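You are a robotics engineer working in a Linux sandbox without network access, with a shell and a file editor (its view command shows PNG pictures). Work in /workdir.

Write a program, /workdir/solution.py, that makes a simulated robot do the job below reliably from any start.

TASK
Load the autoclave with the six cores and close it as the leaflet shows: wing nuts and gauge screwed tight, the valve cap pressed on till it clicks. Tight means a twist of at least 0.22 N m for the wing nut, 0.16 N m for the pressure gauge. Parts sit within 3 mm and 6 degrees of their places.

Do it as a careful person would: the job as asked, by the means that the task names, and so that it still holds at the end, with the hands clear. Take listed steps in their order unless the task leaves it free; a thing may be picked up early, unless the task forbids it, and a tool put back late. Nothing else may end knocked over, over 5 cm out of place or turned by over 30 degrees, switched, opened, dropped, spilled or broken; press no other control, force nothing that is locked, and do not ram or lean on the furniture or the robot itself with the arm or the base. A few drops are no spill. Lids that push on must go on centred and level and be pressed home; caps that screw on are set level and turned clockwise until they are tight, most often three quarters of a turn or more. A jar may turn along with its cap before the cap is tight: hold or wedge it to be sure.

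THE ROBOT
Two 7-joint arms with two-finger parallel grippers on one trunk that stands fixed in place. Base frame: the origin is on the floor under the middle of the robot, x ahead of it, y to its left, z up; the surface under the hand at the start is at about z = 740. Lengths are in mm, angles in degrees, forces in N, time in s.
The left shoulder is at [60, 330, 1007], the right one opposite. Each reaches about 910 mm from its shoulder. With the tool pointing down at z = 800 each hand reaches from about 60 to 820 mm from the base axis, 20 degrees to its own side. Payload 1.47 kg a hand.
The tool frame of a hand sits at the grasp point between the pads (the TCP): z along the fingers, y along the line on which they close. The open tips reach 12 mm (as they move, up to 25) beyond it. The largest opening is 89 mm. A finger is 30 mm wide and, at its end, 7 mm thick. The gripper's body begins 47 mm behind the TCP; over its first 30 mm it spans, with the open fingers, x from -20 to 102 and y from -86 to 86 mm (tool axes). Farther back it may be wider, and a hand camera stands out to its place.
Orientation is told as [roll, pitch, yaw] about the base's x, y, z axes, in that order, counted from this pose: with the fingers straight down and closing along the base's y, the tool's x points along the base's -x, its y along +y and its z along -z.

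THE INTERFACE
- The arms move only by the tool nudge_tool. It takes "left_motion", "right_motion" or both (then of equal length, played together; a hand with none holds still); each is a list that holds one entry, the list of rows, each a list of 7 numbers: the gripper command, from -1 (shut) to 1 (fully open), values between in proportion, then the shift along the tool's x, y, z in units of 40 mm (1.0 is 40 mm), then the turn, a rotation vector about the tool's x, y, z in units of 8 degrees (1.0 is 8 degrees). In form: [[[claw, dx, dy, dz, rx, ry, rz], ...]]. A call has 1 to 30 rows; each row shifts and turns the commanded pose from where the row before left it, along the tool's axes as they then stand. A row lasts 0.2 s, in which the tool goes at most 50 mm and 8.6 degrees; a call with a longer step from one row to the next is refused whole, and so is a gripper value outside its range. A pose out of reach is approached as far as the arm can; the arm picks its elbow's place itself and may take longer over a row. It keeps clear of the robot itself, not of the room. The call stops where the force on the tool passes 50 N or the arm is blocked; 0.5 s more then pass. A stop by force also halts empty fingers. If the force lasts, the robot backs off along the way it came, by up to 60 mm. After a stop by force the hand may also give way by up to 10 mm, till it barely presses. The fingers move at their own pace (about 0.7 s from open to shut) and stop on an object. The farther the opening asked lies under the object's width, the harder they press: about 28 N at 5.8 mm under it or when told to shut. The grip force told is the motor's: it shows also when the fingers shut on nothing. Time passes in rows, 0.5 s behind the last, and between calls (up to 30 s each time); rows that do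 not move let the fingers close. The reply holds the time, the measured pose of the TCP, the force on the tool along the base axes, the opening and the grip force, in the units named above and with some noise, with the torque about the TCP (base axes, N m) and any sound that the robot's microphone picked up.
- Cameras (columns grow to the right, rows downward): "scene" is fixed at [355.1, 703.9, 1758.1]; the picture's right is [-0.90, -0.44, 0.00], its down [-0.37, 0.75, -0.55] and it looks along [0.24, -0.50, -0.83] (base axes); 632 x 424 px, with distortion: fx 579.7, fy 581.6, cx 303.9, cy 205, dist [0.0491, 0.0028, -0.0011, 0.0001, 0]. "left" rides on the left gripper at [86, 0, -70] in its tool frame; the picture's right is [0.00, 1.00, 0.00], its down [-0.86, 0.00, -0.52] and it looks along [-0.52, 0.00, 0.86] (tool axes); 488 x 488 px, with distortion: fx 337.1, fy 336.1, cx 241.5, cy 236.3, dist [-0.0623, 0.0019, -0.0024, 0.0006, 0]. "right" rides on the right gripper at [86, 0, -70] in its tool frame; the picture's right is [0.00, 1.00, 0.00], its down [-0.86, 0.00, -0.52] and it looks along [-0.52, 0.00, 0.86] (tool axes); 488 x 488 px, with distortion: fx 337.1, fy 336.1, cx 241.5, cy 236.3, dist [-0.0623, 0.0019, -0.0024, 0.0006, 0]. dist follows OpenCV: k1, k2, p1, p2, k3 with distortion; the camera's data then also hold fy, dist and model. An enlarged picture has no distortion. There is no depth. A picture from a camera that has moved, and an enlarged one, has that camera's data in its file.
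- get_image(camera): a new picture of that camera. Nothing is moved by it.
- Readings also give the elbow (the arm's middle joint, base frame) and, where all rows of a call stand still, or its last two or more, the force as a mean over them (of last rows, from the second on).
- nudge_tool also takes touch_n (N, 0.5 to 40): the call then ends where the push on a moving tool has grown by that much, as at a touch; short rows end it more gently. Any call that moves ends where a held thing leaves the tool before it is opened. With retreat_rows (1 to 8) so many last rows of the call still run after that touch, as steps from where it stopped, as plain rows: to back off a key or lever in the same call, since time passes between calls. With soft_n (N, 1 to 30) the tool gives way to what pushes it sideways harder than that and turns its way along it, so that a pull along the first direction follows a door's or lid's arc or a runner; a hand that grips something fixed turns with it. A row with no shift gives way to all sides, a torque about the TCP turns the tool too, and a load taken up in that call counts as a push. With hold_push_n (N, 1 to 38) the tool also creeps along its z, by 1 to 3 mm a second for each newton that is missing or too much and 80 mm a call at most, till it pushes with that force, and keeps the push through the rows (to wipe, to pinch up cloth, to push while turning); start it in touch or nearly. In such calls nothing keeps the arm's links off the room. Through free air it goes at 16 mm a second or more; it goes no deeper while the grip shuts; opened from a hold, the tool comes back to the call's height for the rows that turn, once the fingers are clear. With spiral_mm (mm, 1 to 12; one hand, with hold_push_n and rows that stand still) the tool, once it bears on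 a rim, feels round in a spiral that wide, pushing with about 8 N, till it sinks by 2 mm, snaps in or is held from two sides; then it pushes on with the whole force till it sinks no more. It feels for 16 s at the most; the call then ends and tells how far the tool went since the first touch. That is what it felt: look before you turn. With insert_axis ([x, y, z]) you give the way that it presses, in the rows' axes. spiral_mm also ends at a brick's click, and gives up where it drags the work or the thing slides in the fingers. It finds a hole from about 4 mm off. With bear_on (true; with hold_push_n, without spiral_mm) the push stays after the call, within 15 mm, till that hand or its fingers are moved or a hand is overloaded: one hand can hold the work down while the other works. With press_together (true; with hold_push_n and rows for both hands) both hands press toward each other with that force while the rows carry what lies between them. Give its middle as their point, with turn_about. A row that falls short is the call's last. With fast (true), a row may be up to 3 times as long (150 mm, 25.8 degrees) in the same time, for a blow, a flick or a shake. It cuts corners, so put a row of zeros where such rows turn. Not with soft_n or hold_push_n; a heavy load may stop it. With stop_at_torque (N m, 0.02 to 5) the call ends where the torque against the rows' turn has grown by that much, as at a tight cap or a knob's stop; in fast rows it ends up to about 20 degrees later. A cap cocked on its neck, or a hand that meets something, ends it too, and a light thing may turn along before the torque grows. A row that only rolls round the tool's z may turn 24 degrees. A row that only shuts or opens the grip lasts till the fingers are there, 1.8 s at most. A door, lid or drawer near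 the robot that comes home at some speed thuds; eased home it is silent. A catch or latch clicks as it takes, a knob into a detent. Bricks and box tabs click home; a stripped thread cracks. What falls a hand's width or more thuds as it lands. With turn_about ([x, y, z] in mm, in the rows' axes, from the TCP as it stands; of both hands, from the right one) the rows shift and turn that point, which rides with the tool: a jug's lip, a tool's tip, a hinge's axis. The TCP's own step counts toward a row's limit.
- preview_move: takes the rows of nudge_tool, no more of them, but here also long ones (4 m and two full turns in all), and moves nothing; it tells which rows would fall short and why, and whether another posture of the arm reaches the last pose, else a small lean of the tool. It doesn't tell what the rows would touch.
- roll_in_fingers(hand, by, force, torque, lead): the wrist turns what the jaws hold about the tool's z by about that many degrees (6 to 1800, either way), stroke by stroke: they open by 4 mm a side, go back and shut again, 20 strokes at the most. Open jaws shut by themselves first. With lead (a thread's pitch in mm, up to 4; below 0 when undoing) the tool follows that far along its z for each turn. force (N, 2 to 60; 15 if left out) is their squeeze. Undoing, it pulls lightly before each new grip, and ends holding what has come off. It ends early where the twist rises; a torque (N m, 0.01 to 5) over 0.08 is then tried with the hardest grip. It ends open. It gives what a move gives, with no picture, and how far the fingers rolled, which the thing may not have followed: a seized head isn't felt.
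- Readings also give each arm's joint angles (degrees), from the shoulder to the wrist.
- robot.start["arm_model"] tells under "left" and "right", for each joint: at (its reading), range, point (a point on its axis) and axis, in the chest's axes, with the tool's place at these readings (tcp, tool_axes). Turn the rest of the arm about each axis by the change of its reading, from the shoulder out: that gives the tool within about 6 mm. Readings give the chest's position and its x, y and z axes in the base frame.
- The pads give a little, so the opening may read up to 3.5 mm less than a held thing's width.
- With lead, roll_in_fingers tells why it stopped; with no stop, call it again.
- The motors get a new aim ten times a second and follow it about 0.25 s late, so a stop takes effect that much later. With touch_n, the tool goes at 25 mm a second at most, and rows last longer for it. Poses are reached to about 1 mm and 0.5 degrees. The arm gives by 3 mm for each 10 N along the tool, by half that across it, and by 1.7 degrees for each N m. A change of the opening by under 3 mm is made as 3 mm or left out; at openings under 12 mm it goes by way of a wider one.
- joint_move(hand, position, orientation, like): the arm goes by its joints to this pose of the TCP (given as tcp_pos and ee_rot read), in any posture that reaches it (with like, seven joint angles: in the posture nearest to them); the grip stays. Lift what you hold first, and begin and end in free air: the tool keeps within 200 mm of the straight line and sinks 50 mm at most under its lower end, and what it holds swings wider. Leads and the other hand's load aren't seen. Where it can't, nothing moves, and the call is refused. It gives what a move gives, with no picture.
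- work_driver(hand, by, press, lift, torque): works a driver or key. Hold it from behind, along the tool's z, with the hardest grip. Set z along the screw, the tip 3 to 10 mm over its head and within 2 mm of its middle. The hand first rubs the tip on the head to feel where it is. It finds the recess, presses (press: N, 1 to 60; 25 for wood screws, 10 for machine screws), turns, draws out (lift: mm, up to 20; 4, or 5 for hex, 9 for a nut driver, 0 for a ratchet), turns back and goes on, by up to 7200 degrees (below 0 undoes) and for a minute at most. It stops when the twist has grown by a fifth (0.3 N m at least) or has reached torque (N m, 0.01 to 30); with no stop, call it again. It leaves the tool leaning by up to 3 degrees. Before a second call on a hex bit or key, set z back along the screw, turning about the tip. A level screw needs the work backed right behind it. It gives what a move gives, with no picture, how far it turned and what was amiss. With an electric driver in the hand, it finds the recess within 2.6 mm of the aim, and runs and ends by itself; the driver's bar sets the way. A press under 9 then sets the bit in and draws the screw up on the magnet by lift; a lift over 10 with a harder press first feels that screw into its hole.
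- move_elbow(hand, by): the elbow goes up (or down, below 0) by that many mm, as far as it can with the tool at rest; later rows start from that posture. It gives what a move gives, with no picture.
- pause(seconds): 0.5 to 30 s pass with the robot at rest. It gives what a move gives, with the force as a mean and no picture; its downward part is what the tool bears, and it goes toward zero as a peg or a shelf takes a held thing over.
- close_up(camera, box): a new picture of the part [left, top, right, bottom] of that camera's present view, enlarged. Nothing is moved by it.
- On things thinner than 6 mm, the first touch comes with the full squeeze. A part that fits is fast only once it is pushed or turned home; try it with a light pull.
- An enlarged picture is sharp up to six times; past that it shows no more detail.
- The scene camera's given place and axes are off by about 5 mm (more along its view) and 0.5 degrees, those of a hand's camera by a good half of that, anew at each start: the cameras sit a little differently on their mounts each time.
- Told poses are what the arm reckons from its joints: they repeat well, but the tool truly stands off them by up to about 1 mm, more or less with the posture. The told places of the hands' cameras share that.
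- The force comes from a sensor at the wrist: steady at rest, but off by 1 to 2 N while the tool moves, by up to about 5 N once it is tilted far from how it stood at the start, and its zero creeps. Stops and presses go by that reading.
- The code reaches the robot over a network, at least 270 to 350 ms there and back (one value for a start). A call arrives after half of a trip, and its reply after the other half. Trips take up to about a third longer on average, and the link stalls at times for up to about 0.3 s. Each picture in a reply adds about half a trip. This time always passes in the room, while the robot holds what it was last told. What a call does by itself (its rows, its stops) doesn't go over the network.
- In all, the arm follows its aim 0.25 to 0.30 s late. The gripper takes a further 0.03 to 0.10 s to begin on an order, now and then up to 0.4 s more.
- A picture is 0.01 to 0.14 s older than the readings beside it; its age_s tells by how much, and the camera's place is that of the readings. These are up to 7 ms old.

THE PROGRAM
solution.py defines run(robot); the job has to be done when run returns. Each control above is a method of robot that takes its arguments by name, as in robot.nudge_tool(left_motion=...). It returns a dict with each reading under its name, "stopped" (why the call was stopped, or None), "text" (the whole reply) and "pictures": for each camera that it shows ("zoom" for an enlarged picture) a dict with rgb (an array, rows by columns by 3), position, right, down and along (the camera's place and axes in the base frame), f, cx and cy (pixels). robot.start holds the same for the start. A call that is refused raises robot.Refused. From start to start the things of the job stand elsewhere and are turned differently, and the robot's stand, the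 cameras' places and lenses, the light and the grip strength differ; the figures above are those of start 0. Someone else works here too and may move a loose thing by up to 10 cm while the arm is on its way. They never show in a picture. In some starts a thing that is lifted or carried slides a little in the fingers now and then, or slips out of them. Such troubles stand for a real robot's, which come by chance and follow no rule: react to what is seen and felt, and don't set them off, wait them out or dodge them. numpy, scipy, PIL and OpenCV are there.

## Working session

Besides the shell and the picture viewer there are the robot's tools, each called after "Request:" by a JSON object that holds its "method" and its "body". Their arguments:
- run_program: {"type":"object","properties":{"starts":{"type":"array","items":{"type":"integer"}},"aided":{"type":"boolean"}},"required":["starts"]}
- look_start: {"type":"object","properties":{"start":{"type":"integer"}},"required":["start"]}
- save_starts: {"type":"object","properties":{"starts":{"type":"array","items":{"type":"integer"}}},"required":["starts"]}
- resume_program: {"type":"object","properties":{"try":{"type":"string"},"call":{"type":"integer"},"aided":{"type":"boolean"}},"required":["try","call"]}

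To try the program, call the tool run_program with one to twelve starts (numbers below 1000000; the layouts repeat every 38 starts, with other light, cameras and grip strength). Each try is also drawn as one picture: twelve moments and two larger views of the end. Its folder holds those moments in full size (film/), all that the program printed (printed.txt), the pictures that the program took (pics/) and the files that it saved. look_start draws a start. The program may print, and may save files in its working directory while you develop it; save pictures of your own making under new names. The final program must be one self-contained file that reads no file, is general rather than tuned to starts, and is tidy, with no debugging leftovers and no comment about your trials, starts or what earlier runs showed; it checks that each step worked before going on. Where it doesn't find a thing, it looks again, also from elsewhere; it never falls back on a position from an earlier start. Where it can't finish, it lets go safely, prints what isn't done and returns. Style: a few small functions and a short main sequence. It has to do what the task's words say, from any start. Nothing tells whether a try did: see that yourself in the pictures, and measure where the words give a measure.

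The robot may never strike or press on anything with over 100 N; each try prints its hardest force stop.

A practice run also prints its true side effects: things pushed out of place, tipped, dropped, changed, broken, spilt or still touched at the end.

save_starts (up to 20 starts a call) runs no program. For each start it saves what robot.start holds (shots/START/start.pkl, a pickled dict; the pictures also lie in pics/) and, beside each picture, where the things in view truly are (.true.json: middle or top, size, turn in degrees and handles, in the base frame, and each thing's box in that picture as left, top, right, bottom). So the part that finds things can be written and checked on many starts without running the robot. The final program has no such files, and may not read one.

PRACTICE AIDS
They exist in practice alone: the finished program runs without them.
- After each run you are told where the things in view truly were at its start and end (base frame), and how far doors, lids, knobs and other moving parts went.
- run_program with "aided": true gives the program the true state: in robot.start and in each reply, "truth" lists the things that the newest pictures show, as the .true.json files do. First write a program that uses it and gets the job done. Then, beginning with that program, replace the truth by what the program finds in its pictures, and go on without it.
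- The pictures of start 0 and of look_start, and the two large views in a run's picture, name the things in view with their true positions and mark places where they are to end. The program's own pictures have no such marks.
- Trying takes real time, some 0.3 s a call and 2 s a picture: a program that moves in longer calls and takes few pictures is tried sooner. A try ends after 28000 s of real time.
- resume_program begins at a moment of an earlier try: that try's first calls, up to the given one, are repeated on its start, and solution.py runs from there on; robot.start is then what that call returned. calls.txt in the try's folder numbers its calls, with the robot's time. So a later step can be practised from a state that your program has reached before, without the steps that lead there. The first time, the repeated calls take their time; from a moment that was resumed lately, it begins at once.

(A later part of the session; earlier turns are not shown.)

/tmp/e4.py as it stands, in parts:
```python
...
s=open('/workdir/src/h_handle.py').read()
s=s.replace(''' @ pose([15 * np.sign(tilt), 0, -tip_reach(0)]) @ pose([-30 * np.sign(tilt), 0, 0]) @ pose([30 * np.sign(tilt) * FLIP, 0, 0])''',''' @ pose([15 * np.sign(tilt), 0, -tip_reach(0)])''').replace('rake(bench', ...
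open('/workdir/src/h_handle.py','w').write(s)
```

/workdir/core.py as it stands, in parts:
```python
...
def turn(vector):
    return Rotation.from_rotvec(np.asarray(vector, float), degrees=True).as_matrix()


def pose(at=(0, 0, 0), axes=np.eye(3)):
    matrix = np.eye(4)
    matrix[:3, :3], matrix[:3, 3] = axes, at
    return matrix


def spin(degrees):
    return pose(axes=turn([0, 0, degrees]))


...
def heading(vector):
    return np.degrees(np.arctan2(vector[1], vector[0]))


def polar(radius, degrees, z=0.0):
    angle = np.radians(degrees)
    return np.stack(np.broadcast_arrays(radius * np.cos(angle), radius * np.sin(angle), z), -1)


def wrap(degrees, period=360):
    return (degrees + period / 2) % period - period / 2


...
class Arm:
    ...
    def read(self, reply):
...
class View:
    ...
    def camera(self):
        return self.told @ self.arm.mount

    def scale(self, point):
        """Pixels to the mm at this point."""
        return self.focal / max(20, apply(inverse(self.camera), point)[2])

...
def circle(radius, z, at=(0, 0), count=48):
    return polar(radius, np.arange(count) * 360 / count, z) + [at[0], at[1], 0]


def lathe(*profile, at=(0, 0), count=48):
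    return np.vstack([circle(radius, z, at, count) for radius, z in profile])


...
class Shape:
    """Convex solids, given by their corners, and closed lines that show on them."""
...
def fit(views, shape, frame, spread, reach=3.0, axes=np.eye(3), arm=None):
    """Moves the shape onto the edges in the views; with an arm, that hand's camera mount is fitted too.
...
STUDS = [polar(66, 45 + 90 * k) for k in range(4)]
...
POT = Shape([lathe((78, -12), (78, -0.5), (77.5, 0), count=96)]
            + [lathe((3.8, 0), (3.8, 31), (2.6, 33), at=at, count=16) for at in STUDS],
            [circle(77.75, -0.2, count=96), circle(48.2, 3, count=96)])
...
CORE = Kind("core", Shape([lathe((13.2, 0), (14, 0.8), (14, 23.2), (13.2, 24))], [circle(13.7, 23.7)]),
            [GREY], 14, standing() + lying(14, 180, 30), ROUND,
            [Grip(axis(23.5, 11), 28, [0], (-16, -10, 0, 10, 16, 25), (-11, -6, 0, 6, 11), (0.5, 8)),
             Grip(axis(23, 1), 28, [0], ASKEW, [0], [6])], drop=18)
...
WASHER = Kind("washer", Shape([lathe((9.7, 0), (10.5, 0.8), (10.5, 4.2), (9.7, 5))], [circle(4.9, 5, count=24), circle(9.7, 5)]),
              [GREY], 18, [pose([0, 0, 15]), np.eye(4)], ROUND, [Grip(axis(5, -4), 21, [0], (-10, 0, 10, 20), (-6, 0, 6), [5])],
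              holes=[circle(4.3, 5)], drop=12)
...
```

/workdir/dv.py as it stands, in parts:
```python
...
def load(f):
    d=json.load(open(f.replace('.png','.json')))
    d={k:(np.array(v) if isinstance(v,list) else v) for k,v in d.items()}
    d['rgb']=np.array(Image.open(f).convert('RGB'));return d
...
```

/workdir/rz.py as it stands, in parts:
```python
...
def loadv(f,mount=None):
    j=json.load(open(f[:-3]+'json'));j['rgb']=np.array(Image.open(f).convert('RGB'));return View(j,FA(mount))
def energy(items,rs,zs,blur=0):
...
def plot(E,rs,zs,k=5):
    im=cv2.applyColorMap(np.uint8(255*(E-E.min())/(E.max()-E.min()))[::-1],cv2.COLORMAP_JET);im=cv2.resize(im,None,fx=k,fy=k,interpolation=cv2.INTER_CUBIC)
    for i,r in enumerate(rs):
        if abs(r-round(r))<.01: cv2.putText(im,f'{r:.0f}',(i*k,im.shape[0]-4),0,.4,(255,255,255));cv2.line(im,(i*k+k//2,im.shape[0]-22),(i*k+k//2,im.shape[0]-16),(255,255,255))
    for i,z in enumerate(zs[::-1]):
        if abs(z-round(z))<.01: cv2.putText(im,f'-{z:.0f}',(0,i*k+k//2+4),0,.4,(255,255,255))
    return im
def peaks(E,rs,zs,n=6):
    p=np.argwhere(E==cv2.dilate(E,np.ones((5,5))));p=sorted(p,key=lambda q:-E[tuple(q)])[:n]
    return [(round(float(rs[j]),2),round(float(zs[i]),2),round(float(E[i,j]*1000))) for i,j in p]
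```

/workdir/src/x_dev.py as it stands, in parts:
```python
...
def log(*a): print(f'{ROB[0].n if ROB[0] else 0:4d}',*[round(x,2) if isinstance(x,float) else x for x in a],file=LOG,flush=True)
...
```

```bash
cd /workdir && cat >> rz.py <<'E'
import pickle
def parse(d):
    x,y,z,sl,at,hx=[float(q) for q in re.search(r'\[(\S+) (\S+) (\S+) sl(\S+)@(\S+) hx(\S+)\]',d).groups()]
    R=turn(polar(sl,at+90));a=np.arange(0,360,.05);X=polar(1,a)@R.T
    return pose([x,y,z],R@turn([0,0,a[np.abs(wrap(heading(X.T)-hx)).argmin()]]))
def shots(run,kind,what=('look','hover','check')):
    """(tag, call, view, pose) from a run's log"""
    D='/workdir/runs/'+run;calls=[int(l.split()[0]) for l in open(D+'/calls.txt') if 'close_up' in l];fs=sorted(glob.glob(D+'/pics/*_zoom.png'))
    pic=dict(zip(calls,fs));mounts=dict(zip(('left','right'),[a[0] for a in pickle.load(open(sorted(glob.glob(D+'/bench*.pkl'))[0],'rb'))['arms']]))
    cur=arm=None;out=[]
    for l in open(D+'/log.txt'):
        w=l.split()
        if not w or not w[0].isdigit(): continue
        n=int(w[0])
        m=re.search(r'(inspect|plan|check) (carrier|shelf|core|seal|lid|washer|wing nut|gauge|valve cap) (\S+)',l)
        if m: cur=m.group(2)
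        if m and w[1]=='plan': arm=m.group(3)
        tag={'fit':'look','hover':'hover','check':'check','pot':'pot'}.get(w[1])
        if tag in what and (cur==kind or tag=='pot') and 'sl' in l and w[2][0] in '[cswlgv':
            T=parse(l);a=arm if tag!='look' else ('left' if T[1,3]>0 else 'right')
            if a is None: continue
            k=max(c for c in calls if c<=n-(tag=='check'));out.append((tag,n,loadv(pic[k],mounts[a]),T))
    return out
E
cat > t9.py <<'E'
from rz import *
S=[s for r in ('033_start8','033_start10') for s in shots(r,'core',('look','hover'))]
M=Shape([lathe((12.8,0),(14,1.2),(14,22.8),(12.8,24))],[circle(12.8,24),circle(14,22.8)])
for name,m in (('old',CORE.shape),('new',M)):
    F=[fit([v],m,pose([*T[:2,3],740]),(1,1,.5,.05,.05,.01),1.5) for _,_,v,T in S]
    print(name,np.mean([s for _,s in F]),np.array([s for _,s in F]),np.array([T[2,3]-740 for T,_ in F]))
out=[(s[2],T) for s,(T,_) in zip(S,F)]
rs=np.arange(11,16.01,.1);zs=np.arange(20,27.01,.1);E=energy(out,rs,zs);print(peaks(E,rs,zs))
z2=np.arange(-3,4.01,.1);E2=energy(out,rs,z2);print(peaks(E2,rs,z2))
ims=[plot(E,rs,zs),plot(E2,rs,z2)]
S=[s for r in ('033_start8','033_start10') for s in shots(r,'washer',('look','hover'))]
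F=[fit([v],WASHER.shape,pose([*T[:2,3],755]),(1,1,.5,.05,.05,.01),1.5) for _,_,v,T in S];print(np.array([s for _,s in F]),np.array([T[2,3]-755 for T,_ in F]))
out=[(s[2],T) for s,(T,_) in zip(S,F)]
rs=np.arange(3,12.01,.1);zs=np.arange(0,7.01,.1);E=energy(out,rs,zs);print(peaks(E,rs,zs,8));ims.append(plot(E,rs,zs))
cv2.imwrite('v/a.png',np.hstack(ims))
E
rm -f v/a.png; python3 t9.py
```

```text
old 0.4578689475380277 [0.7  0.69 0.7  0.68 0.64 0.68 0.72 0.69 0.67 0.72 0.69 0.71 0.   0.   0.   0.   0.92 0.   0.85 0.   0.   0.   0.91 0.  ] [ 0.2   0.34  0.15  0.81 -0.37 -0.22  0.08  0.81  0.01  0.03  0.15  0.23  0.    0.    0.    0.    0.04  0.   -0.13  0.    0.    0.   -0.01  0.  ]
new 0.5023156209980999 [0.8  0.84 0.81 0.87 0.83 0.86 0.83 0.87 0.82 0.84 0.81 0.8  0.   0.   0.   0.   0.66 0.   0.7  0.   0.   0.   0.71 0.  ] [ 1.4   1.01  1.36  1.16  1.13  1.19  1.26  1.4   1.35  1.28  1.35  1.23  0.    0.    0.    0.    0.08  0.   -0.    0.    0.    0.   -0.    0.  ]
[(14.0, 22.8, 57), (13.0, 24.1, 41), (11.0, 23.9, 2)]
[(14.0, 1.1, 25), (13.8, -0.8, 19), (14.4, 0.5, 18), (16.0, 3.7, 15), (16.0, 1.4, 13), (11.2, 3.9, 9)]
[0.79 0.84 0.78 0.84 0.77 0.84 0.79 0.71 0.   0.   0.   0.   0.   0.41 0.04 0.  ] [ 1.32  1.55  1.5   1.32  1.32  1.45  1.29  1.26  0.    0.    0.    0.    0.    0.47 -0.19  0.  ]
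[(4.4, 4.2, 46), (10.5, 4.4, 46), (5.1, 5.1, 46), (9.8, 5.0, 44), (3.4, 2.6, 43), (4.3, 6.3, 34), (3.0, 4.6, 32), (10.6, 1.0, 30)]
```

View /workdir/v/a.png

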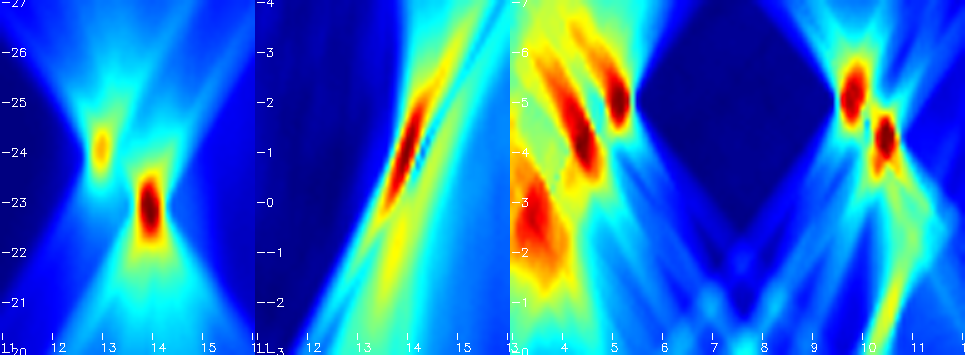

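```bash
cd /workdir && for r in 033_start8 033_start10; do awk '/inspect/{k=$3} $2=="fit"{printf "%s %s; ", k, $5} END{print ""}' runs/$r/log.txt; grep -c close_up runs/$r/calls.txt; ls runs/$r/pics/*zoom.png | wc -l; done; cat > t9.py <<'E'
from rz import *
S=shots('033_start8','core',('look','hover'))
M=Shape([lathe((12.9,0),(14,1.1),(14,22.9),(12.9,24))],[circle(12.9,24),circle(14,22.9)])
for a,b in zip(S[::2],S[1::2]):
    T,s=fit([a[2],b[2]],M,pose([*a[3][:2,3],740]),(2,2,2,.05,.05,.01),2);print(a[1],T[:3,3],round(s,2),a[2].camera[:3,2],b[2].camera[:3,2], [fit([v[2]],M,T,(3,3,3,.05,.05,.01),1)[0][2,3].round(1) for v in (a,b)])
E
python3 t9.py
```

```text
carrier 739.6; core 740.2; core 740.3; core 739.7; shelf 740.3; core 739.8; core 740.0; core 740.7; seal 739.9; lid 740.0; lid 739.8; lid 739.7; washer 756.5; washer 756.8; washer 756.4; washer 756.6; wing 748.7; wing 748.2; wing 747.7; wing 748.3; wing 747.8; 
197
197
carrier 739.8; core 739.6; core 739.7; core 740.0; shelf 740.2; core 739.9; core 739.8; core 739.5; seal 740.4; lid 738.6; washer 756.1; washer 756.2; washer 756.5; washer 756.6; wing 747.0; wing 747.6; wing 747.9; wing 747.3; wing 747.4; wing 748.0; wing 747.7; wing 747.0; wing 747.8; 
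204
204
112 [347.16 233.29 740.14] 0.65 [-0.11  0.56 -0.82] [-0.3  -0.19 -0.93] [np.float64(741.4), np.float64(740.9)]
155 [412.85 384.71 741.04] 0.86 [-0.36  0.44 -0.82] [ 0.08 -0.25 -0.96] [np.float64(741.3), np.float64(741.1)]
190 [686.31 123.29 740.53] 0.61 [-0.12  0.56 -0.82] [ 0.21 -0.62 -0.75] [np.float64(741.0), np.float64(741.1)]
265 [334.37 313.15 740.06] 0.6 [-0.26  0.51 -0.82] [ 0.11  0.34 -0.93] [np.float64(741.2), np.float64(741.4)]
295 [401.28 301.13 740.54] 0.58 [-0.25  0.52 -0.82] [-0.57 -0.33 -0.75] [np.float64(741.3), np.float64(741.2)]
326 [471.16 250.66 740.14] 0.59 [-0.19  0.55 -0.82] [-0.44 -0.28 -0.85] [np.float64(741.3), np.float64(741.1)]
```

```bash
cd /workdir && python3 - <<'E'
import json,glob,collections
c=collections.Counter()
for f in glob.glob('shots/*/pics/*.true.json'):
    for t in json.load(open(f))['things']: c[(t['name'],tuple(t['size']),tuple(t['foot_top_z']),t['centre'][2],t['tilt'])]+=1
for k,v in sorted(c.items()): print(k,v)
E
```

```text
('autoclave lid', (121.0, 121.0, 41.0), (740.0, 781.0), 760.0, 0) 60
('concrete core', (28.0, 28.0, 24.0), (740.0, 764.0), 752.0, 0) 360
('core shelf', (93.0, 93.0, 28.0), (740.0, 768.0), 754.0, 0) 60
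('lower carrier', (93.0, 93.0, 78.0), (740.0, 818.0), 779.0, 0) 60
('red seal', (118.0, 118.0, 8.0), (740.0, 748.0), 744.0, 0) 60
('thick washer', (21.0, 21.0, 5.0), (755.0, 760.0), 757.0, 0) 240
('wing nut', (38.0, 16.0, 22.0), (734.0, 761.0), 748.0, 90) 3
('wing nut', (38.0, 16.0, 22.0), (740.0, 756.0), 748.0, 90) 114
('wing nut', (38.0, 16.0, 22.0), (742.0, 769.0), 756.0, 90) 3
```

```bash
cd /workdir && cat > t9.py <<'E'
from rz import *
S=[s for s in shots('033_start8','x',('pot',)) if s[1]<355]
out=[]
for _,n,v,T in S:
    T,s=fit([v],POT,T,(1,1,1,.1,.1,.3),1.5)
    if s>.6: out.append((v,T))
print(len(out),[round(v.scale(T[:3,3]),1) for v,T in out])
ims=[]
for rs,zs,ats in ((np.arange(75,81.01,.1),np.arange(-5,3.01,.1),[(0,0,0)]),(np.arange(45,54.01,.1),np.arange(-2,6.01,.1),[(0,0,0)]),(np.arange(1,6.01,.1),np.arange(28,36.01,.1),STUDS)):
    E=energy([(v,T@pose(a)) for v,T in out for a in ats],rs,zs);print(peaks(E,rs,zs));ims.append(plot(E,rs,zs,4))
for R in (65.5,65.75,66,66.25,66.5):
    print(R,energy([(v,T@pose(a*R/66)) for v,T in out for a in STUDS],rs[::2],zs[::2]).max())
cv2.imwrite('v/a.png',np.hstack(ims))
E
rm -f v/a.png; python3 t9.py
```

```text
15 [np.float64(2.3), np.float64(2.3), np.float64(2.3), np.float64(2.3), np.float64(2.3), np.float64(2.3), np.float64(2.3), np.float64(2.3), np.float64(2.3), np.float64(2.3), np.float64(2.3), np.float64(2.4), np.float64(2.3), np.float64(2.3), np.float64(2.3)]
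[(77.8, -0.2, 41), (80.3, -0.1, 11), (80.7, -0.6, 11), (80.7, 3.0, 11), (80.1, 3.0, 10), (80.1, 2.4, 10)]
[(48.3, 2.9, 54), (48.0, -0.8, 52), (48.1, 0.8, 50), (48.5, 4.3, 49), (50.0, 3.9, 44), (49.7, -1.5, 43)]
[(2.9, 33.5, 38), (3.8, 32.2, 37), (4.2, 29.0, 29), (4.2, 28.1, 29), (1.2, 28.0, 29), (2.1, 28.0, 28)]
65.5 0.03611435817347632
65.75 0.037162768046061195
66 0.03840597053368886
66.25 0.03778816929569951
66.5 0.03592445221212175
```

View /workdir/v/a.png

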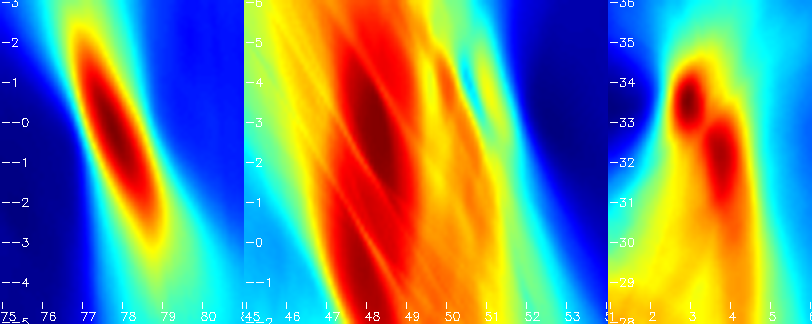

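```bash
cd /workdir && python3 - <<'E'
s=open('rz.py').read()
s=s.replace("cur=arm=None;out=[]","cur=arm=None;out=[];ref=0").replace("        n=int(w[0])\n","        ref+=w[1]=='refused';n=int(w[0])-ref\n")
open('rz.py','w').write(s)
E
ls runs/03[0-2]*/bench*.pkl | cut -d/ -f2 | uniq | tr '\n' ' '; cat > t9.py <<'E'
from rz import *
R=28.1;at=[polar(R,120*k) for k in range(3)]
def rings(z): return [circle(r,z+h,a) for a in at for r,h in ((15,3.2),(15.8,3.9),(16.6,3.9),(17.4,3.2))]
M=Shape([lathe((46.65,0),(46.65,3),count=96),lathe((7.5,3),(7.5,27.5),(7,28),count=32)],rings(3)+[circle(4.8,28,count=24)])
runs=('030_start3','030_start4','033_start8','033_start10')
S=[s for r in runs for s in shots(r,'shelf',('look','hover'))]
F=[max((fit([v],M,pose([*T[:2,3],740+dz])@spin(heading(T[:3,0])),(1,1,1,.1,.1,1),1.5) for dz in (-.7,0,.7)),key=lambda e:e[1]) for _,_,v,T in S];print(np.array([s for _,s in F]),np.array([T[2,3]-740 for T,_ in F]))
out=[(s[2],T) for s,(T,q) in zip(S,F) if q>.5]
rs=np.arange(13,20.01,.1);zs=np.arange(1,10.01,.1)
for R in (27.8,28.1,28.4): print(R,energy([(v,T@pose(polar(R,120*k))) for v,T in out for k in range(3)],rs[::2],zs[::2]).std())
print(peaks(energy([(v,T@pose(a)) for v,T in out for a in at],rs,zs),rs,zs,7))
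for r,z in ((np.arange(44,50,.1),np.arange(-2,6,.1)),(np.arange(3,9,.1),np.arange(24,32,.1))): print(peaks(energy(out,r,z),r,z,4))
for kind,z0,M in (('core',740,Shape([lathe((13,0),(14.1,1.1),(14.1,22.9),(13,24))],[circle(13.05,24),circle(14.1,22.9)])),
  ('washer',755,Shape([lathe((9.9,0),(10.6,.7),(10.6,4.3),(9.9,5))],[circle(5.15,5,count=24),circle(9.9,5),circle(4.45,4.3,count=24),circle(10.6,4.3)]))):
  for r in runs:
    S=shots(r,kind,('look','hover'))
    F=[fit([v],M,pose([*T[:2,3],z0]),(1,1,1,.05,.05,.01),1.5) for _,_,v,T in S];print(kind,r,np.median([s for _,s in F]).round(2),np.array([T[2,3]-z0 for T,s in F if s>.5]).round(1))
E
python3 t9.py 2>&1 | grep -v Warn
```

```text
030_start3 030_start4 031_start4 031_start5 032_start12 032_start7   return _methods._mean(a, axis=axis, dtype=dtype,
  ret = ret.dtype.type(ret / rcount)
[0.75 0.77 0.72 0.8  0.73 0.81 0.   0.78] [ 0.15  0.07 -0.8   0.38  0.33  0.35 -0.7  -1.35]
27.8 0.008824239592965221
28.1 0.008981699446208488
28.4 0.008815852534501765
[(14.9, 6.6, 53), (15.5, 5.1, 52), (15.9, 7.2, 52), (15.5, 5.8, 51), (14.9, 3.8, 50), (16.5, 6.6, 50), (15.5, 7.8, 50)]
[(45.7, 3.3, 48), (47.2, 1.1, 48), (46.8, 2.3, 48), (45.9, 3.8, 48)]
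[(4.6, 27.3, 60), (4.7, 26.8, 60), (7.7, 26.5, 48), (7.5, 27.0, 48)]
core 030_start3 0.92 [-0.3 -0.8 -0.2 -0.1 -0.4 -0.3 -0.5 -0.4 -0.2 -0.5 -0.4 -0.6]
core 030_start4 0.91 [-0.1 -0.2 -0.2 -0.5  0.1 -0.3 -0.1 -0.1 -0.  -0.  -0.   0.1  0.2  0.2]
core 033_start8 0.91 [ 0.3 -0.5  0.2 -0.4 -0.1 -0.   0.1 -0.   0.2  0.1  0.2 -0.1]
core 033_start10 0.0 [ 0.1 -0.  -0.1]
washer 030_start3 0.97 [-0.4 -0.7 -0.6 -0.6 -0.5 -0.8 -0.5 -0.8]
washer 030_start4 nan []
washer 033_start8 0.95 [-0.5 -0.4 -0.2 -0.7 -0.5 -0.5 -0.5 -0.6]
washer 033_start10 0.0 []
```

```bash
cd /workdir && for r in 033_start8 033_start10 032_start7; do awk '/set:/{p=1;printf "\n"} p&&/ off /{gsub(/[][]/," ");n=NF;printf "(%.1f %.1f) ",$(n-2),$(n-1)} /off end/{p=0} /check/{p=0}' runs/$r/log.txt | grep ').*).*)' | head -8; done; grep -h UNWIND runs/033_start8/log.txt | cut -c1-170; cat t6.py
```

```text
(-0.2 0.6) (0.1 -0.6) (0.7 0.3) (-0.8 -0.2) (0.0 -0.7) (0.4 0.5) (0.3 0.6) 
(-0.8 0.3) (0.5 -0.4) (0.4 -0.5) (-0.7 0.1) (0.8 0.3) (-0.8 0.0) (0.3 -0.4) 
(-0.3 -2.7) (-0.6 -0.3) (-0.4 0.1) 
(4.4 2.9) (-0.5 -0.2) (0.5 0.5) 
(2.8 -4.5) (-0.8 0.3) (0.6 -0.1) 
(0.2 -0.3) (-1.2 0.2) (0.6 -0.4) 
(2.3 0.1) (0.1 -0.8) (0.7 0.5) 
(-1.7 -2.0) (0.1 -0.6) (0.2 0.4) 
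(0.6 0.1) (-0.0 0.6) (0.4 -0.5) (-0.8 -0.3) (0.6 0.2) (-0.5 0.8) (0.3 -1.0) 
(-0.8 0.0) (0.2 -0.5) (-0.8 0.2) 
(-2.2 -3.5) (-0.8 -0.1) (0.7 0.3) 
(1.7 2.1) (-0.3 0.7) (0.7 0.1) 
(-1.1 2.4) (-0.6 1.1) (-0.5 1.1) 
(-1.7 -1.4) (-1.7 -1.3) (-1.5 -0.9) 
(2.9 1.8) (2.0 1.1) (1.9 1.1) 
(-0.5 -2.5) (-0.3 -0.8) (-0.2 -1.0) 
(-0.5 0.6) (0.6 0.0) (-1.1 -1.0) (1.3 1.0) (-0.6 -0.9) (-0.2 0.0) 
(0.2 -0.7) (0.6 0.4) (-0.7 -0.4) (0.6 0.5) (-0.7 -0.3) (0.3 0.7) (-0.0 -0.8) 
 387 UNWIND [-54.8 -11.7  76.1 142.9 -34.   29.2  91. ] (array([[ 22.46,  -2.35,  -0.34, 141.05, -50.02,  36.53, 102.2 ]]), array([29.05]))
 635 UNWIND [-28.4 -50.8  72.7 144.2  36.7  26.4  40.4] (array([[ 46.11, -15.96,  -0.14, 141.78, -57.01,  36.94, 107.76]]), array([29.88]))
 801 UNWIND [-35.7  86.4  78.2  50.2 -25.   89.4 -97.9] (array([[  -9.54,   65.21,    0.68,   48.56,   46.76,   95.83, -124.72]]), array([25.28]))
"""planner coverage with random poses: t6.py kind count"""
import sys,time,pickle,core
from core import *
LOGS=[]
core.log=lambda *a:LOGS.append(a)
def desc(T): return f"[{T[0,3]:.0f} {T[1,3]:.0f} {T[2,3]:.0f} sl{slant(T):.0f}@{heading(T[:3,2]):.0f} hx{heading(T[:3,0]):.0f}]"
core.desc=desc
class Rb: start=pickle.load(open('shots/0/start.pkl','rb'));Refused=Exception
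name,count=sys.argv[1],int(sys.argv[2]);rng=np.random.default_rng(int(sys.argv[3]) if len(sys.argv)>3 else 0)
def stage(name):
    F=[(CARRIER,pose(-80*UP))];k=rng.integers(3)
    if name=='carrier': return CARRIER,[],pose(-80*UP)@CARRIER.turns
    if name=='low': return CORE,F+[(CORE,pose(r-76*UP)) for r in RINGS[:k]],pose(RINGS[k]-76*UP)@ANY_TURN
    if name=='shelf': return SHELF,F,pose(-46*UP)@SHELF.turns
    F+=[(SHELF,pose(-46*UP))]
    if name=='high': return CORE,F+[(CORE,pose(r-43*UP)) for r in RINGS[:k]],pose(RINGS[k]-43*UP)@ANY_TURN
    if name=='seal': return SEAL,F,SEAL.turns
    F=[(SEAL,pose())]
    if name=='lid': return LID,F,pose(8*UP)@spin(-90)@LID.turns
    F+=[(LID,pose(8*UP)@spin(-90))];k=rng.integers(4)
    F+=[(WASHER,pose(s+14*UP)) for s in STUDS]
    if name=='nut': return NUT,F+[(NUT,pose(s+19*UP)@spin(rng.uniform(0,180))) for s in STUDS[:k]],pose(STUDS[k]+26.5*UP)@ANY_TURN
    F+=[(NUT,pose(s+19*UP)@spin(rng.uniform(0,180))) for s in STUDS]
    if name=='gauge': return GAUGE,F,pose(44.5*UP)@ANY_TURN
    F+=[(GAUGE,pose(40*UP)@spin(rng.uniform(0,180)))]
    return CAP,F,pose(polar(36,-90,20.5))@ANY_TURN
for i in range(count):
    b=Bench(Rb);b.ground[:]=TABLE;b.pot=pose([rng.choice([497,547,597,647]),rng.choice([-91,-41,9,59,109]),840])
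    kind,F,seats=stage(name);b.fitted=[(k.shape,f) for k,f in F];side=1 if name in('carrier','low','high','shelf','seal') else -1
    R=cv2.distanceTransform(np.uint8(heights(b.things())==TABLE),cv2.DIST_L2,5)
    while True:
        p=np.array([b.pot[0,3]+rng.uniform(-215,230),b.pot[1,3]+side*rng.uniform(-90,480),TABLE])
        if under(R,p)>kind.shape.radius*(.8 if kind.shape.radius>40 else 1)+4 and np.linalg.norm((p-b.nearest(p).shoulder)[:2])<860: break
    rest=(lying(8)[0] if kind is NUT else lying(11)[0] if kind is GAUGE else np.eye(4));rest=spin(rng.uniform(0,360))@rest
    fr=pose([*(p-apply(rest,kind.shape.middle))[:2],TABLE])@rest;t=time.time();out=[]
    for hop in range(6):
        ch=plan(b,kind,fr,S:=b.pot@seats)
        if ch is None:
            core.glide=lambda *a:None;core.lower=lambda *a:9
            drag(b,kind,fr);L=LOGS[-1];out.append('RAKE %s %s'%(L[2],L[3][0]))
            if not np.isfinite(L[2]): out.append('FAIL');break
            a,c=np.zeros(3),L[5];fr=pose((c-a)*.75)@spin(0)@fr;out[-1]+=f' {c-a} {L[4]}';continue
        arm,grip,tool,part,goals=ch
        c,goal,rise=landing([b.relief(m) for m in (2,5)],arm,grip,inverse(tool)@part,goals,kind.drop if goals is S else 3)
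        h=inverse(part)@tool
        out.append(f"{arm.name[0]} g{kind.grips.index(grip)} c{LOGS[-1][4]:.1f} t{180-slant(tool):.0f}/{180-slant(goal@h):.0f} r{rise:.0f}"+(f" d{24-apply(h,[0,0,tip_reach(28)])[2]:.0f}" if kind is CORE else ""))
        if goals is S: break
        fr=goal
    else: out.append('LOOP')
    print(b.pot[:2,3],p[:2].round(),round(np.linalg.norm((p-b.nearest(p).shoulder)[:2])),' | '.join(out),f'{time.time()-t:.0f}s',flush=True)
```

```bash
cd /workdir; cat mk.sh; cat ed.py; wc -l src/*; cat src/a_head.py src/b_arm.py src/c_view.py
```

```text
#!/bin/bash
# mk.sh yN : core + dev helpers + main yN
cd /workdir; cat src/[a-w]_*.py src/x_dev.py src/$1.py > solution.py; cat src/[a-w]_*.py > core.py; python3 -m py_compile solution.py
def sub(p,a,b):
    p='/workdir/src/'+p;s=open(p).read();assert s.count(a)==1,(p,a,s.count(a));open(p,'w').write(s.replace(a,b))
def between(p,a,b,new):
    p='/workdir/src/'+p;s=open(p).read();i=s.index(a);j=s.index(b,i) if b else len(s);open(p,'w').write(s[:i]+new+s[j:])
   76 src/a_head.py
  111 src/b_arm.py
   83 src/c_view.py
  148 src/d_fit.py
  108 src/e_parts.py
  120 src/f_room.py
  145 src/g_find.py
  241 src/h_handle.py
  174 src/i_steps.py
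   21 src/x1.py
   19 src/x2.py
   19 src/x3.py
   21 src/x4.py
   23 src/x5.py
   10 src/x6.py
   32 src/x7.py
   59 src/x_base.py
   39 src/x_dev.py
   45 src/x_exp.py
   13 src/y1.py
   14 src/y10.py
   46 src/y11.py
   11 src/y2.py
   20 src/y3.py
   40 src/y4.py
   51 src/y5.py
   51 src/y6.py
    9 src/y7.py
   13 src/y8.py
    9 src/y9.py
 1771 total
"""Loads the bench autoclave and closes it, in the order of its leaflet."""
from collections import namedtuple
from itertools import product

import cv2
import numpy as np
from scipy.spatial import ConvexHull
from scipy.spatial.transform import Rotation

UP = np.array([0.0, 0.0, 1.0])
TABLE = 740.0


class Trouble(Exception):
    """A step went wrong in a way that another attempt may mend."""


class Lost(Exception):
    """The job can't be finished."""


# ---------------------------------------------------------------- poses (4 x 4 matrices, mm and degrees)

def turn(vector):
    return Rotation.from_rotvec(np.asarray(vector, float), degrees=True).as_matrix()


def pose(at=(0, 0, 0), axes=np.eye(3)):
    matrix = np.eye(4)
    matrix[:3, :3], matrix[:3, 3] = axes, at
    return matrix


def spin(degrees):
    return pose(axes=turn([0, 0, degrees]))


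def raised(frame, by):
    return pose([0, 0, by]) @ frame


def inverse(frame):
    return pose(-frame[:3, :3].T @ frame[:3, 3], frame[:3, :3].T)


def apply(frame, points):
    return np.asarray(points, float) @ frame[:3, :3].T + frame[:3, 3]


def heading(vector):
    return np.degrees(np.arctan2(vector[1], vector[0]))


def polar(radius, degrees, z=0.0):
    angle = np.radians(degrees)
    return np.stack(np.broadcast_arrays(radius * np.cos(angle), radius * np.sin(angle), z), -1)


def wrap(degrees, period=360):
    return (degrees + period / 2) % period - period / 2


def slant(frame):
    """Angle between the frame's z axis and the upright."""
    return np.degrees(np.arccos(np.clip(frame[2, 2], -1, 1)))


def apart(a, b):
    """Distance in plan between two frames."""
    return np.linalg.norm(a[:2, 3] - b[:2, 3])


def pointing(yaw, tilt=0.0):
    """Tool axes with the fingers down; a positive tilt lifts the camera's side."""
    return turn([0, 0, yaw]) @ turn([0, tilt, 0]) @ np.diag([-1.0, 1.0, -1.0])


# ---------------------------------------------------------------- arms

def tip_reach(width):
    """How far the finger tips stand beyond the TCP at this opening."""
    return np.sqrt(55 ** 2 - ((width - 17) / 2) ** 2) - 30.4


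class Arm:
    def __init__(self, robot, name):
        self.robot, self.name = robot, name
        self.model = {key: np.array(value, float) for key, value in robot.start["arm_model"][name].items()}
        self.chest = np.array(robot.start["chest position"])
        self.shoulder = self.chest + self.model["point"][0]
        self.opening, self.mount, self.tint, self.heard = 89.0, np.eye(4), None, ""
        self.read(robot.start)
        self.aim = self.pose

    def read(self, reply):
        angles = Rotation.from_euler("xyz", reply[self.name + "_ee_rot"], degrees=True)
        self.pose = pose(reply[self.name + "_tcp_pos"], angles.as_matrix() @ pointing(0))
        self.width = reply[self.name + "_gripper_width"]
        self.force = np.array(reply.get(self.name + "_mean force", reply[self.name + "_force"]))
        self.torque = np.array(reply[self.name + "_torque"])
        self.joints = np.array(reply[self.name + "_joint angles"])
        self.stopped, self.text = reply["stopped"], reply["text"]
        self.heard += " ".join(line for line in self.text.splitlines() if line.startswith("heard"))

    def forward(self, joints):
        """Joint axes, joint places, tool axes and TCP for a batch of postures."""
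        m, count = self.model, len(joints)
        rot, shift, axes, points = np.tile(np.eye(3), (count, 1, 1)), np.tile(self.chest, (count, 1)), [], []
        for j in range(7):
            axes.append(rot @ m["axis"][j])
            points.append(rot @ m["point"][j] + shift)
            rot = rot @ turn(np.outer(joints[:, j] - m["at"][j], m["axis"][j]))
            shift = points[-1] - rot @ m["point"][j]
        return np.stack(axes, 1), np.stack(points, 1), rot @ m["tool_axes"].T, rot @ m["tcp"] + shift

    def solve(self, frames, seed=None):
        """Elbow-up postures for a batch of tool poses, and how comfortable they are (below 0: out of reach)."""
        frames = np.reshape(frames, (-1, 4, 4))
        side, (low, high) = np.sign(self.model["axis"][0, 2]), self.model["range"].T
        bearing = heading((frames[:, :3, 3] - 200 * frames[:, :3, 2] - self.shoulder).T)
        yaw = heading(frames[:, :3, 1].T) - 90
        joints = np.tile([0.0, 20, 0, 100, 0, 60, 0], (len(frames), 1))
        joints[:, 0], joints[:, 6] = side * bearing, side * wrap(180 - yaw + bearing)
        if seed is not None:
            joints[:] = seed
        weight = np.array([1, 1, 0.15, 1, 1, 1, 1.0])
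        for _ in range(30):
            axes, points, rot, tcp = self.forward(joints)
            miss = np.hstack([frames[:, :3, 3] - tcp,
                              300 * Rotation.from_matrix(frames[:, :3, :3] @ rot.transpose(0, 2, 1)).as_rotvec()])
            jac = np.concatenate([np.cross(axes, tcp[:, None] - points), 300 * axes], 2) * weight[:, None]
            step = jac @ np.linalg.solve(jac.transpose(0, 2, 1) @ jac + 60 * np.eye(6), miss[..., None])
            step = np.degrees(step[..., 0]) * weight
            joints = np.clip(joints + step / np.maximum(1, np.abs(step).max(1, keepdims=True) / 20), low, high)
        ease = np.column_stack([np.minimum(joints - low, high - joints) - [15, 10, 15, 5, 30, 10, 25],
                                2.5 * (joints[:, 3] - 32), 60 - np.abs(joints[:, 2]), 2 * (joints[:, 5] - 22)]).min(1)
        return joints, np.where(np.linalg.norm(miss, axis=1) < 1.5, ease, -99)

    def travel(self, frame):
        """A free move by the joints, high over everything."""
        if self.aim[2, 3] < 990:
            self.move(raised(self.aim, 1010 - self.aim[2, 3]))
        angles = Rotation.from_matrix(frame[:3, :3] @ pointing(0)).as_euler("xyz", degrees=True)
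        self.read(self.robot.joint_move(hand=self.name, position=frame[:3, 3].tolist(), orientation=angles.tolist(),
                                        like=self.solve(frame)[0][0].tolist()))
        self.aim = self.pose if self.stopped else frame

    def arc(self, goal):
        """Poses from here to the goal round the shoulder, such that the wrist never winds past its stop."""
        ends = []
        for frame in (self.aim, goal):
            offset = frame[:3, 3] - self.shoulder
            yaw = heading(frame[:3, 1]) - 90
            lean = Rotation.from_matrix(pointing(yaw).T @ frame[:3, :3]).as_rotvec(degrees=True)
            wrist = (yaw - heading(offset - 200 * frame[:3, 2])) % 360
            ends.append([np.hypot(*offset[:2]), heading(offset), offset[2], heading(offset - 200 * frame[:3, 2]) + wrist, *lean])
        change = np.subtract(ends[1], ends[0])
        count = max(np.linalg.norm(goal[:3, 3] - self.aim[:3, 3]) / 30, np.linalg.norm(change[3:]) / 7.5)
        return np.array([pose(self.shoulder + polar(*row[:3]), pointing(row[3]) @ turn(row[4:]))
                         for row in np.linspace(*ends, int(count) + 2)])

    def move(self, *frames, step=40, twist=8, rest=0, **options):
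        """Straight moves through the given poses; tells whether something stopped them."""
        rows = []
        for frame in frames:
            change = Rotation.from_matrix(self.aim[:3, :3].T @ frame[:3, :3]).as_rotvec(degrees=True)
            way = self.aim[:3, :3].T @ (frame[:3, 3] - self.aim[:3, 3])
            count = max(1, int(np.ceil(max(np.linalg.norm(way) / step, np.linalg.norm(change) / twist))))
            rows += [[*(turn(-change * i / count) @ way / count / 40), *(change / count / 8)] for i in range(count)]
            self.aim = frame
        rows = [[float(x) for x in (self.opening / 44.5 - 1, *row)] for row in rows + [np.zeros(6)] * rest]
        for first in range(0, len(rows), 30):
            self.read(self.robot.nudge_tool(**{self.name + "_motion": [rows[first:first + 30]]}, **options))
            if self.stopped:
                break
        cut = bool(self.stopped) or "out of reach" in self.text and np.abs(self.pose - self.aim).max() > 4
        if cut:
            self.aim = self.pose
        return cut

    def park(self):
        side = np.sign(self.shoulder[1])
        self.travel(pose([330, 480 * side, 1020], pointing(180 + 30 * side)))

    def grip(self, opening):
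        self.opening = float(np.clip(opening, 0, 89))
        self.move(rest=1)


# ---------------------------------------------------------------- pictures

CAMERA = pose([86, 0, -70], np.array([[0, 1, 0], [-0.857, 0, -0.515], [-0.515, 0, 0.857]]).T)
GREY, BRASS, RED, BARE, WOOD = range(5)


def ramp(values, low, high):
    return np.clip((values - low) / (high - low), 0, 1)


def fill(image, corners, value):
    """Paints the convex hull of the corners, which are given as row and column."""
    cv2.fillConvexPoly(image, cv2.convexHull(np.round(16 * corners[:, 1::-1]).astype(np.int32)), float(value), shift=4)


def disc(radius):
    return cv2.getStructuringElement(cv2.MORPH_ELLIPSE, (2 * int(radius) + 1,) * 2)


class View:
    """An undistorted picture from a hand's camera, with the things that may hide others in it."""

    def __init__(self, picture, arm, blockers=()):
        u, _, v = np.linalg.svd(np.column_stack([picture["right"], picture["down"], picture["along"]]))
        self.arm, self.told = arm, pose(picture["position"], u @ v)
        self.focal, self.centre = picture["f"], np.array([picture["cx"], picture["cy"]])
        self.rgb = cv2.GaussianBlur(picture["rgb"].astype(np.float32), (0, 0), 0.8)
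        self.blockers = [(fingers(arm.width), arm.pose), *blockers]
        self.colours = self.sort_colours()

    @property
    def camera(self):
        return self.told @ self.arm.mount

    def scale(self, point):
        """Pixels to the mm at this point."""
        return self.focal / max(20, apply(inverse(self.camera), point)[2])

    def project(self, points):
        local = apply(inverse(self.camera), points)
        return self.centre + self.focal * local[..., :2] / np.maximum(local[..., 2:], 1)

    def sort_colours(self):
        """How surely each pixel is grey, brass, red, bare bench or wood. The blue bench gives the colour cast."""
        red, green, blue = np.log(self.rgb + 8).transpose(2, 0, 1)
        hues = np.dstack([red - blue, green - (red + blue) / 2])
        if self.arm.tint is None:
            self.arm.tint = np.median(hues[hues[..., 0] <= np.percentile(hues[..., 0], 50)], axis=0)
        warmth, yellow = (hues - self.arm.tint).transpose(2, 0, 1)
        bare, warm = ramp(warmth, 0.21, 0.13), ramp(warmth, 0.42, 0.56)
        brass, red = warm * ramp(yellow, 0.045, 0.085), warm * ramp(yellow, -0.06, -0.14)
        shown = np.ones(warmth.shape, np.float32)
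        for shape, frame in self.blockers:
            for solid in shape.solids:
                fill(shown, self.project(apply(frame, solid))[:, ::-1], 0)
        return np.dstack([1 - bare - warm, brass, red, bare, warm - brass - red]) * cv2.erode(shown, disc(4))[..., None]

    def plan(self, colour, corner, size, cell=1):
        """A colour as it lies on a level grid whose rows run along x from the corner."""
        steps = self.camera[:3, :3].T @ np.column_stack([[0, cell, 0], [cell, 0, 0], corner - self.camera[:3, 3]])
        lens = np.array([[self.focal, 0, self.centre[0]], [0, self.focal, self.centre[1]], [0, 0, 1]])
        return cv2.warpPerspective(self.colours[..., colour].astype(np.float32), lens @ steps, size[::-1],
                                   flags=cv2.INTER_LINEAR | cv2.WARP_INVERSE_MAP)


def snap(arm, point=None, radius=None, blockers=()):
    """A picture from the hand's camera, enlarged round a point if one is given."""
    box = [0, 0, 488, 488]
    if radius:
        x, y, depth = apply(inverse(arm.pose @ CAMERA @ arm.mount), point)
        half = np.clip(337 * radius / depth, 41, 243)
        u, v = np.clip([241.5 + 337 * x / depth, 236.3 + 337 * y / depth], half, 487 - half)
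        box = [int(edge) for edge in (u - half, v - half, u + half, v + half)]
    return View(arm.robot.close_up(camera=arm.name, box=box)["pictures"]["zoom"], arm, blockers)


def viewpoint(arm, point, distance, wrist, tilt, lean=0):
    """The tool pose that centres the point in the camera, leaning away from the shoulder by so many degrees."""
    bearing = heading(point - arm.shoulder)
    axes = turn(polar(lean, bearing - 90)) @ pointing(bearing + wrist, tilt)
    return pose(point - axes @ apply(CAMERA, [0, 0, distance]), axes)
```

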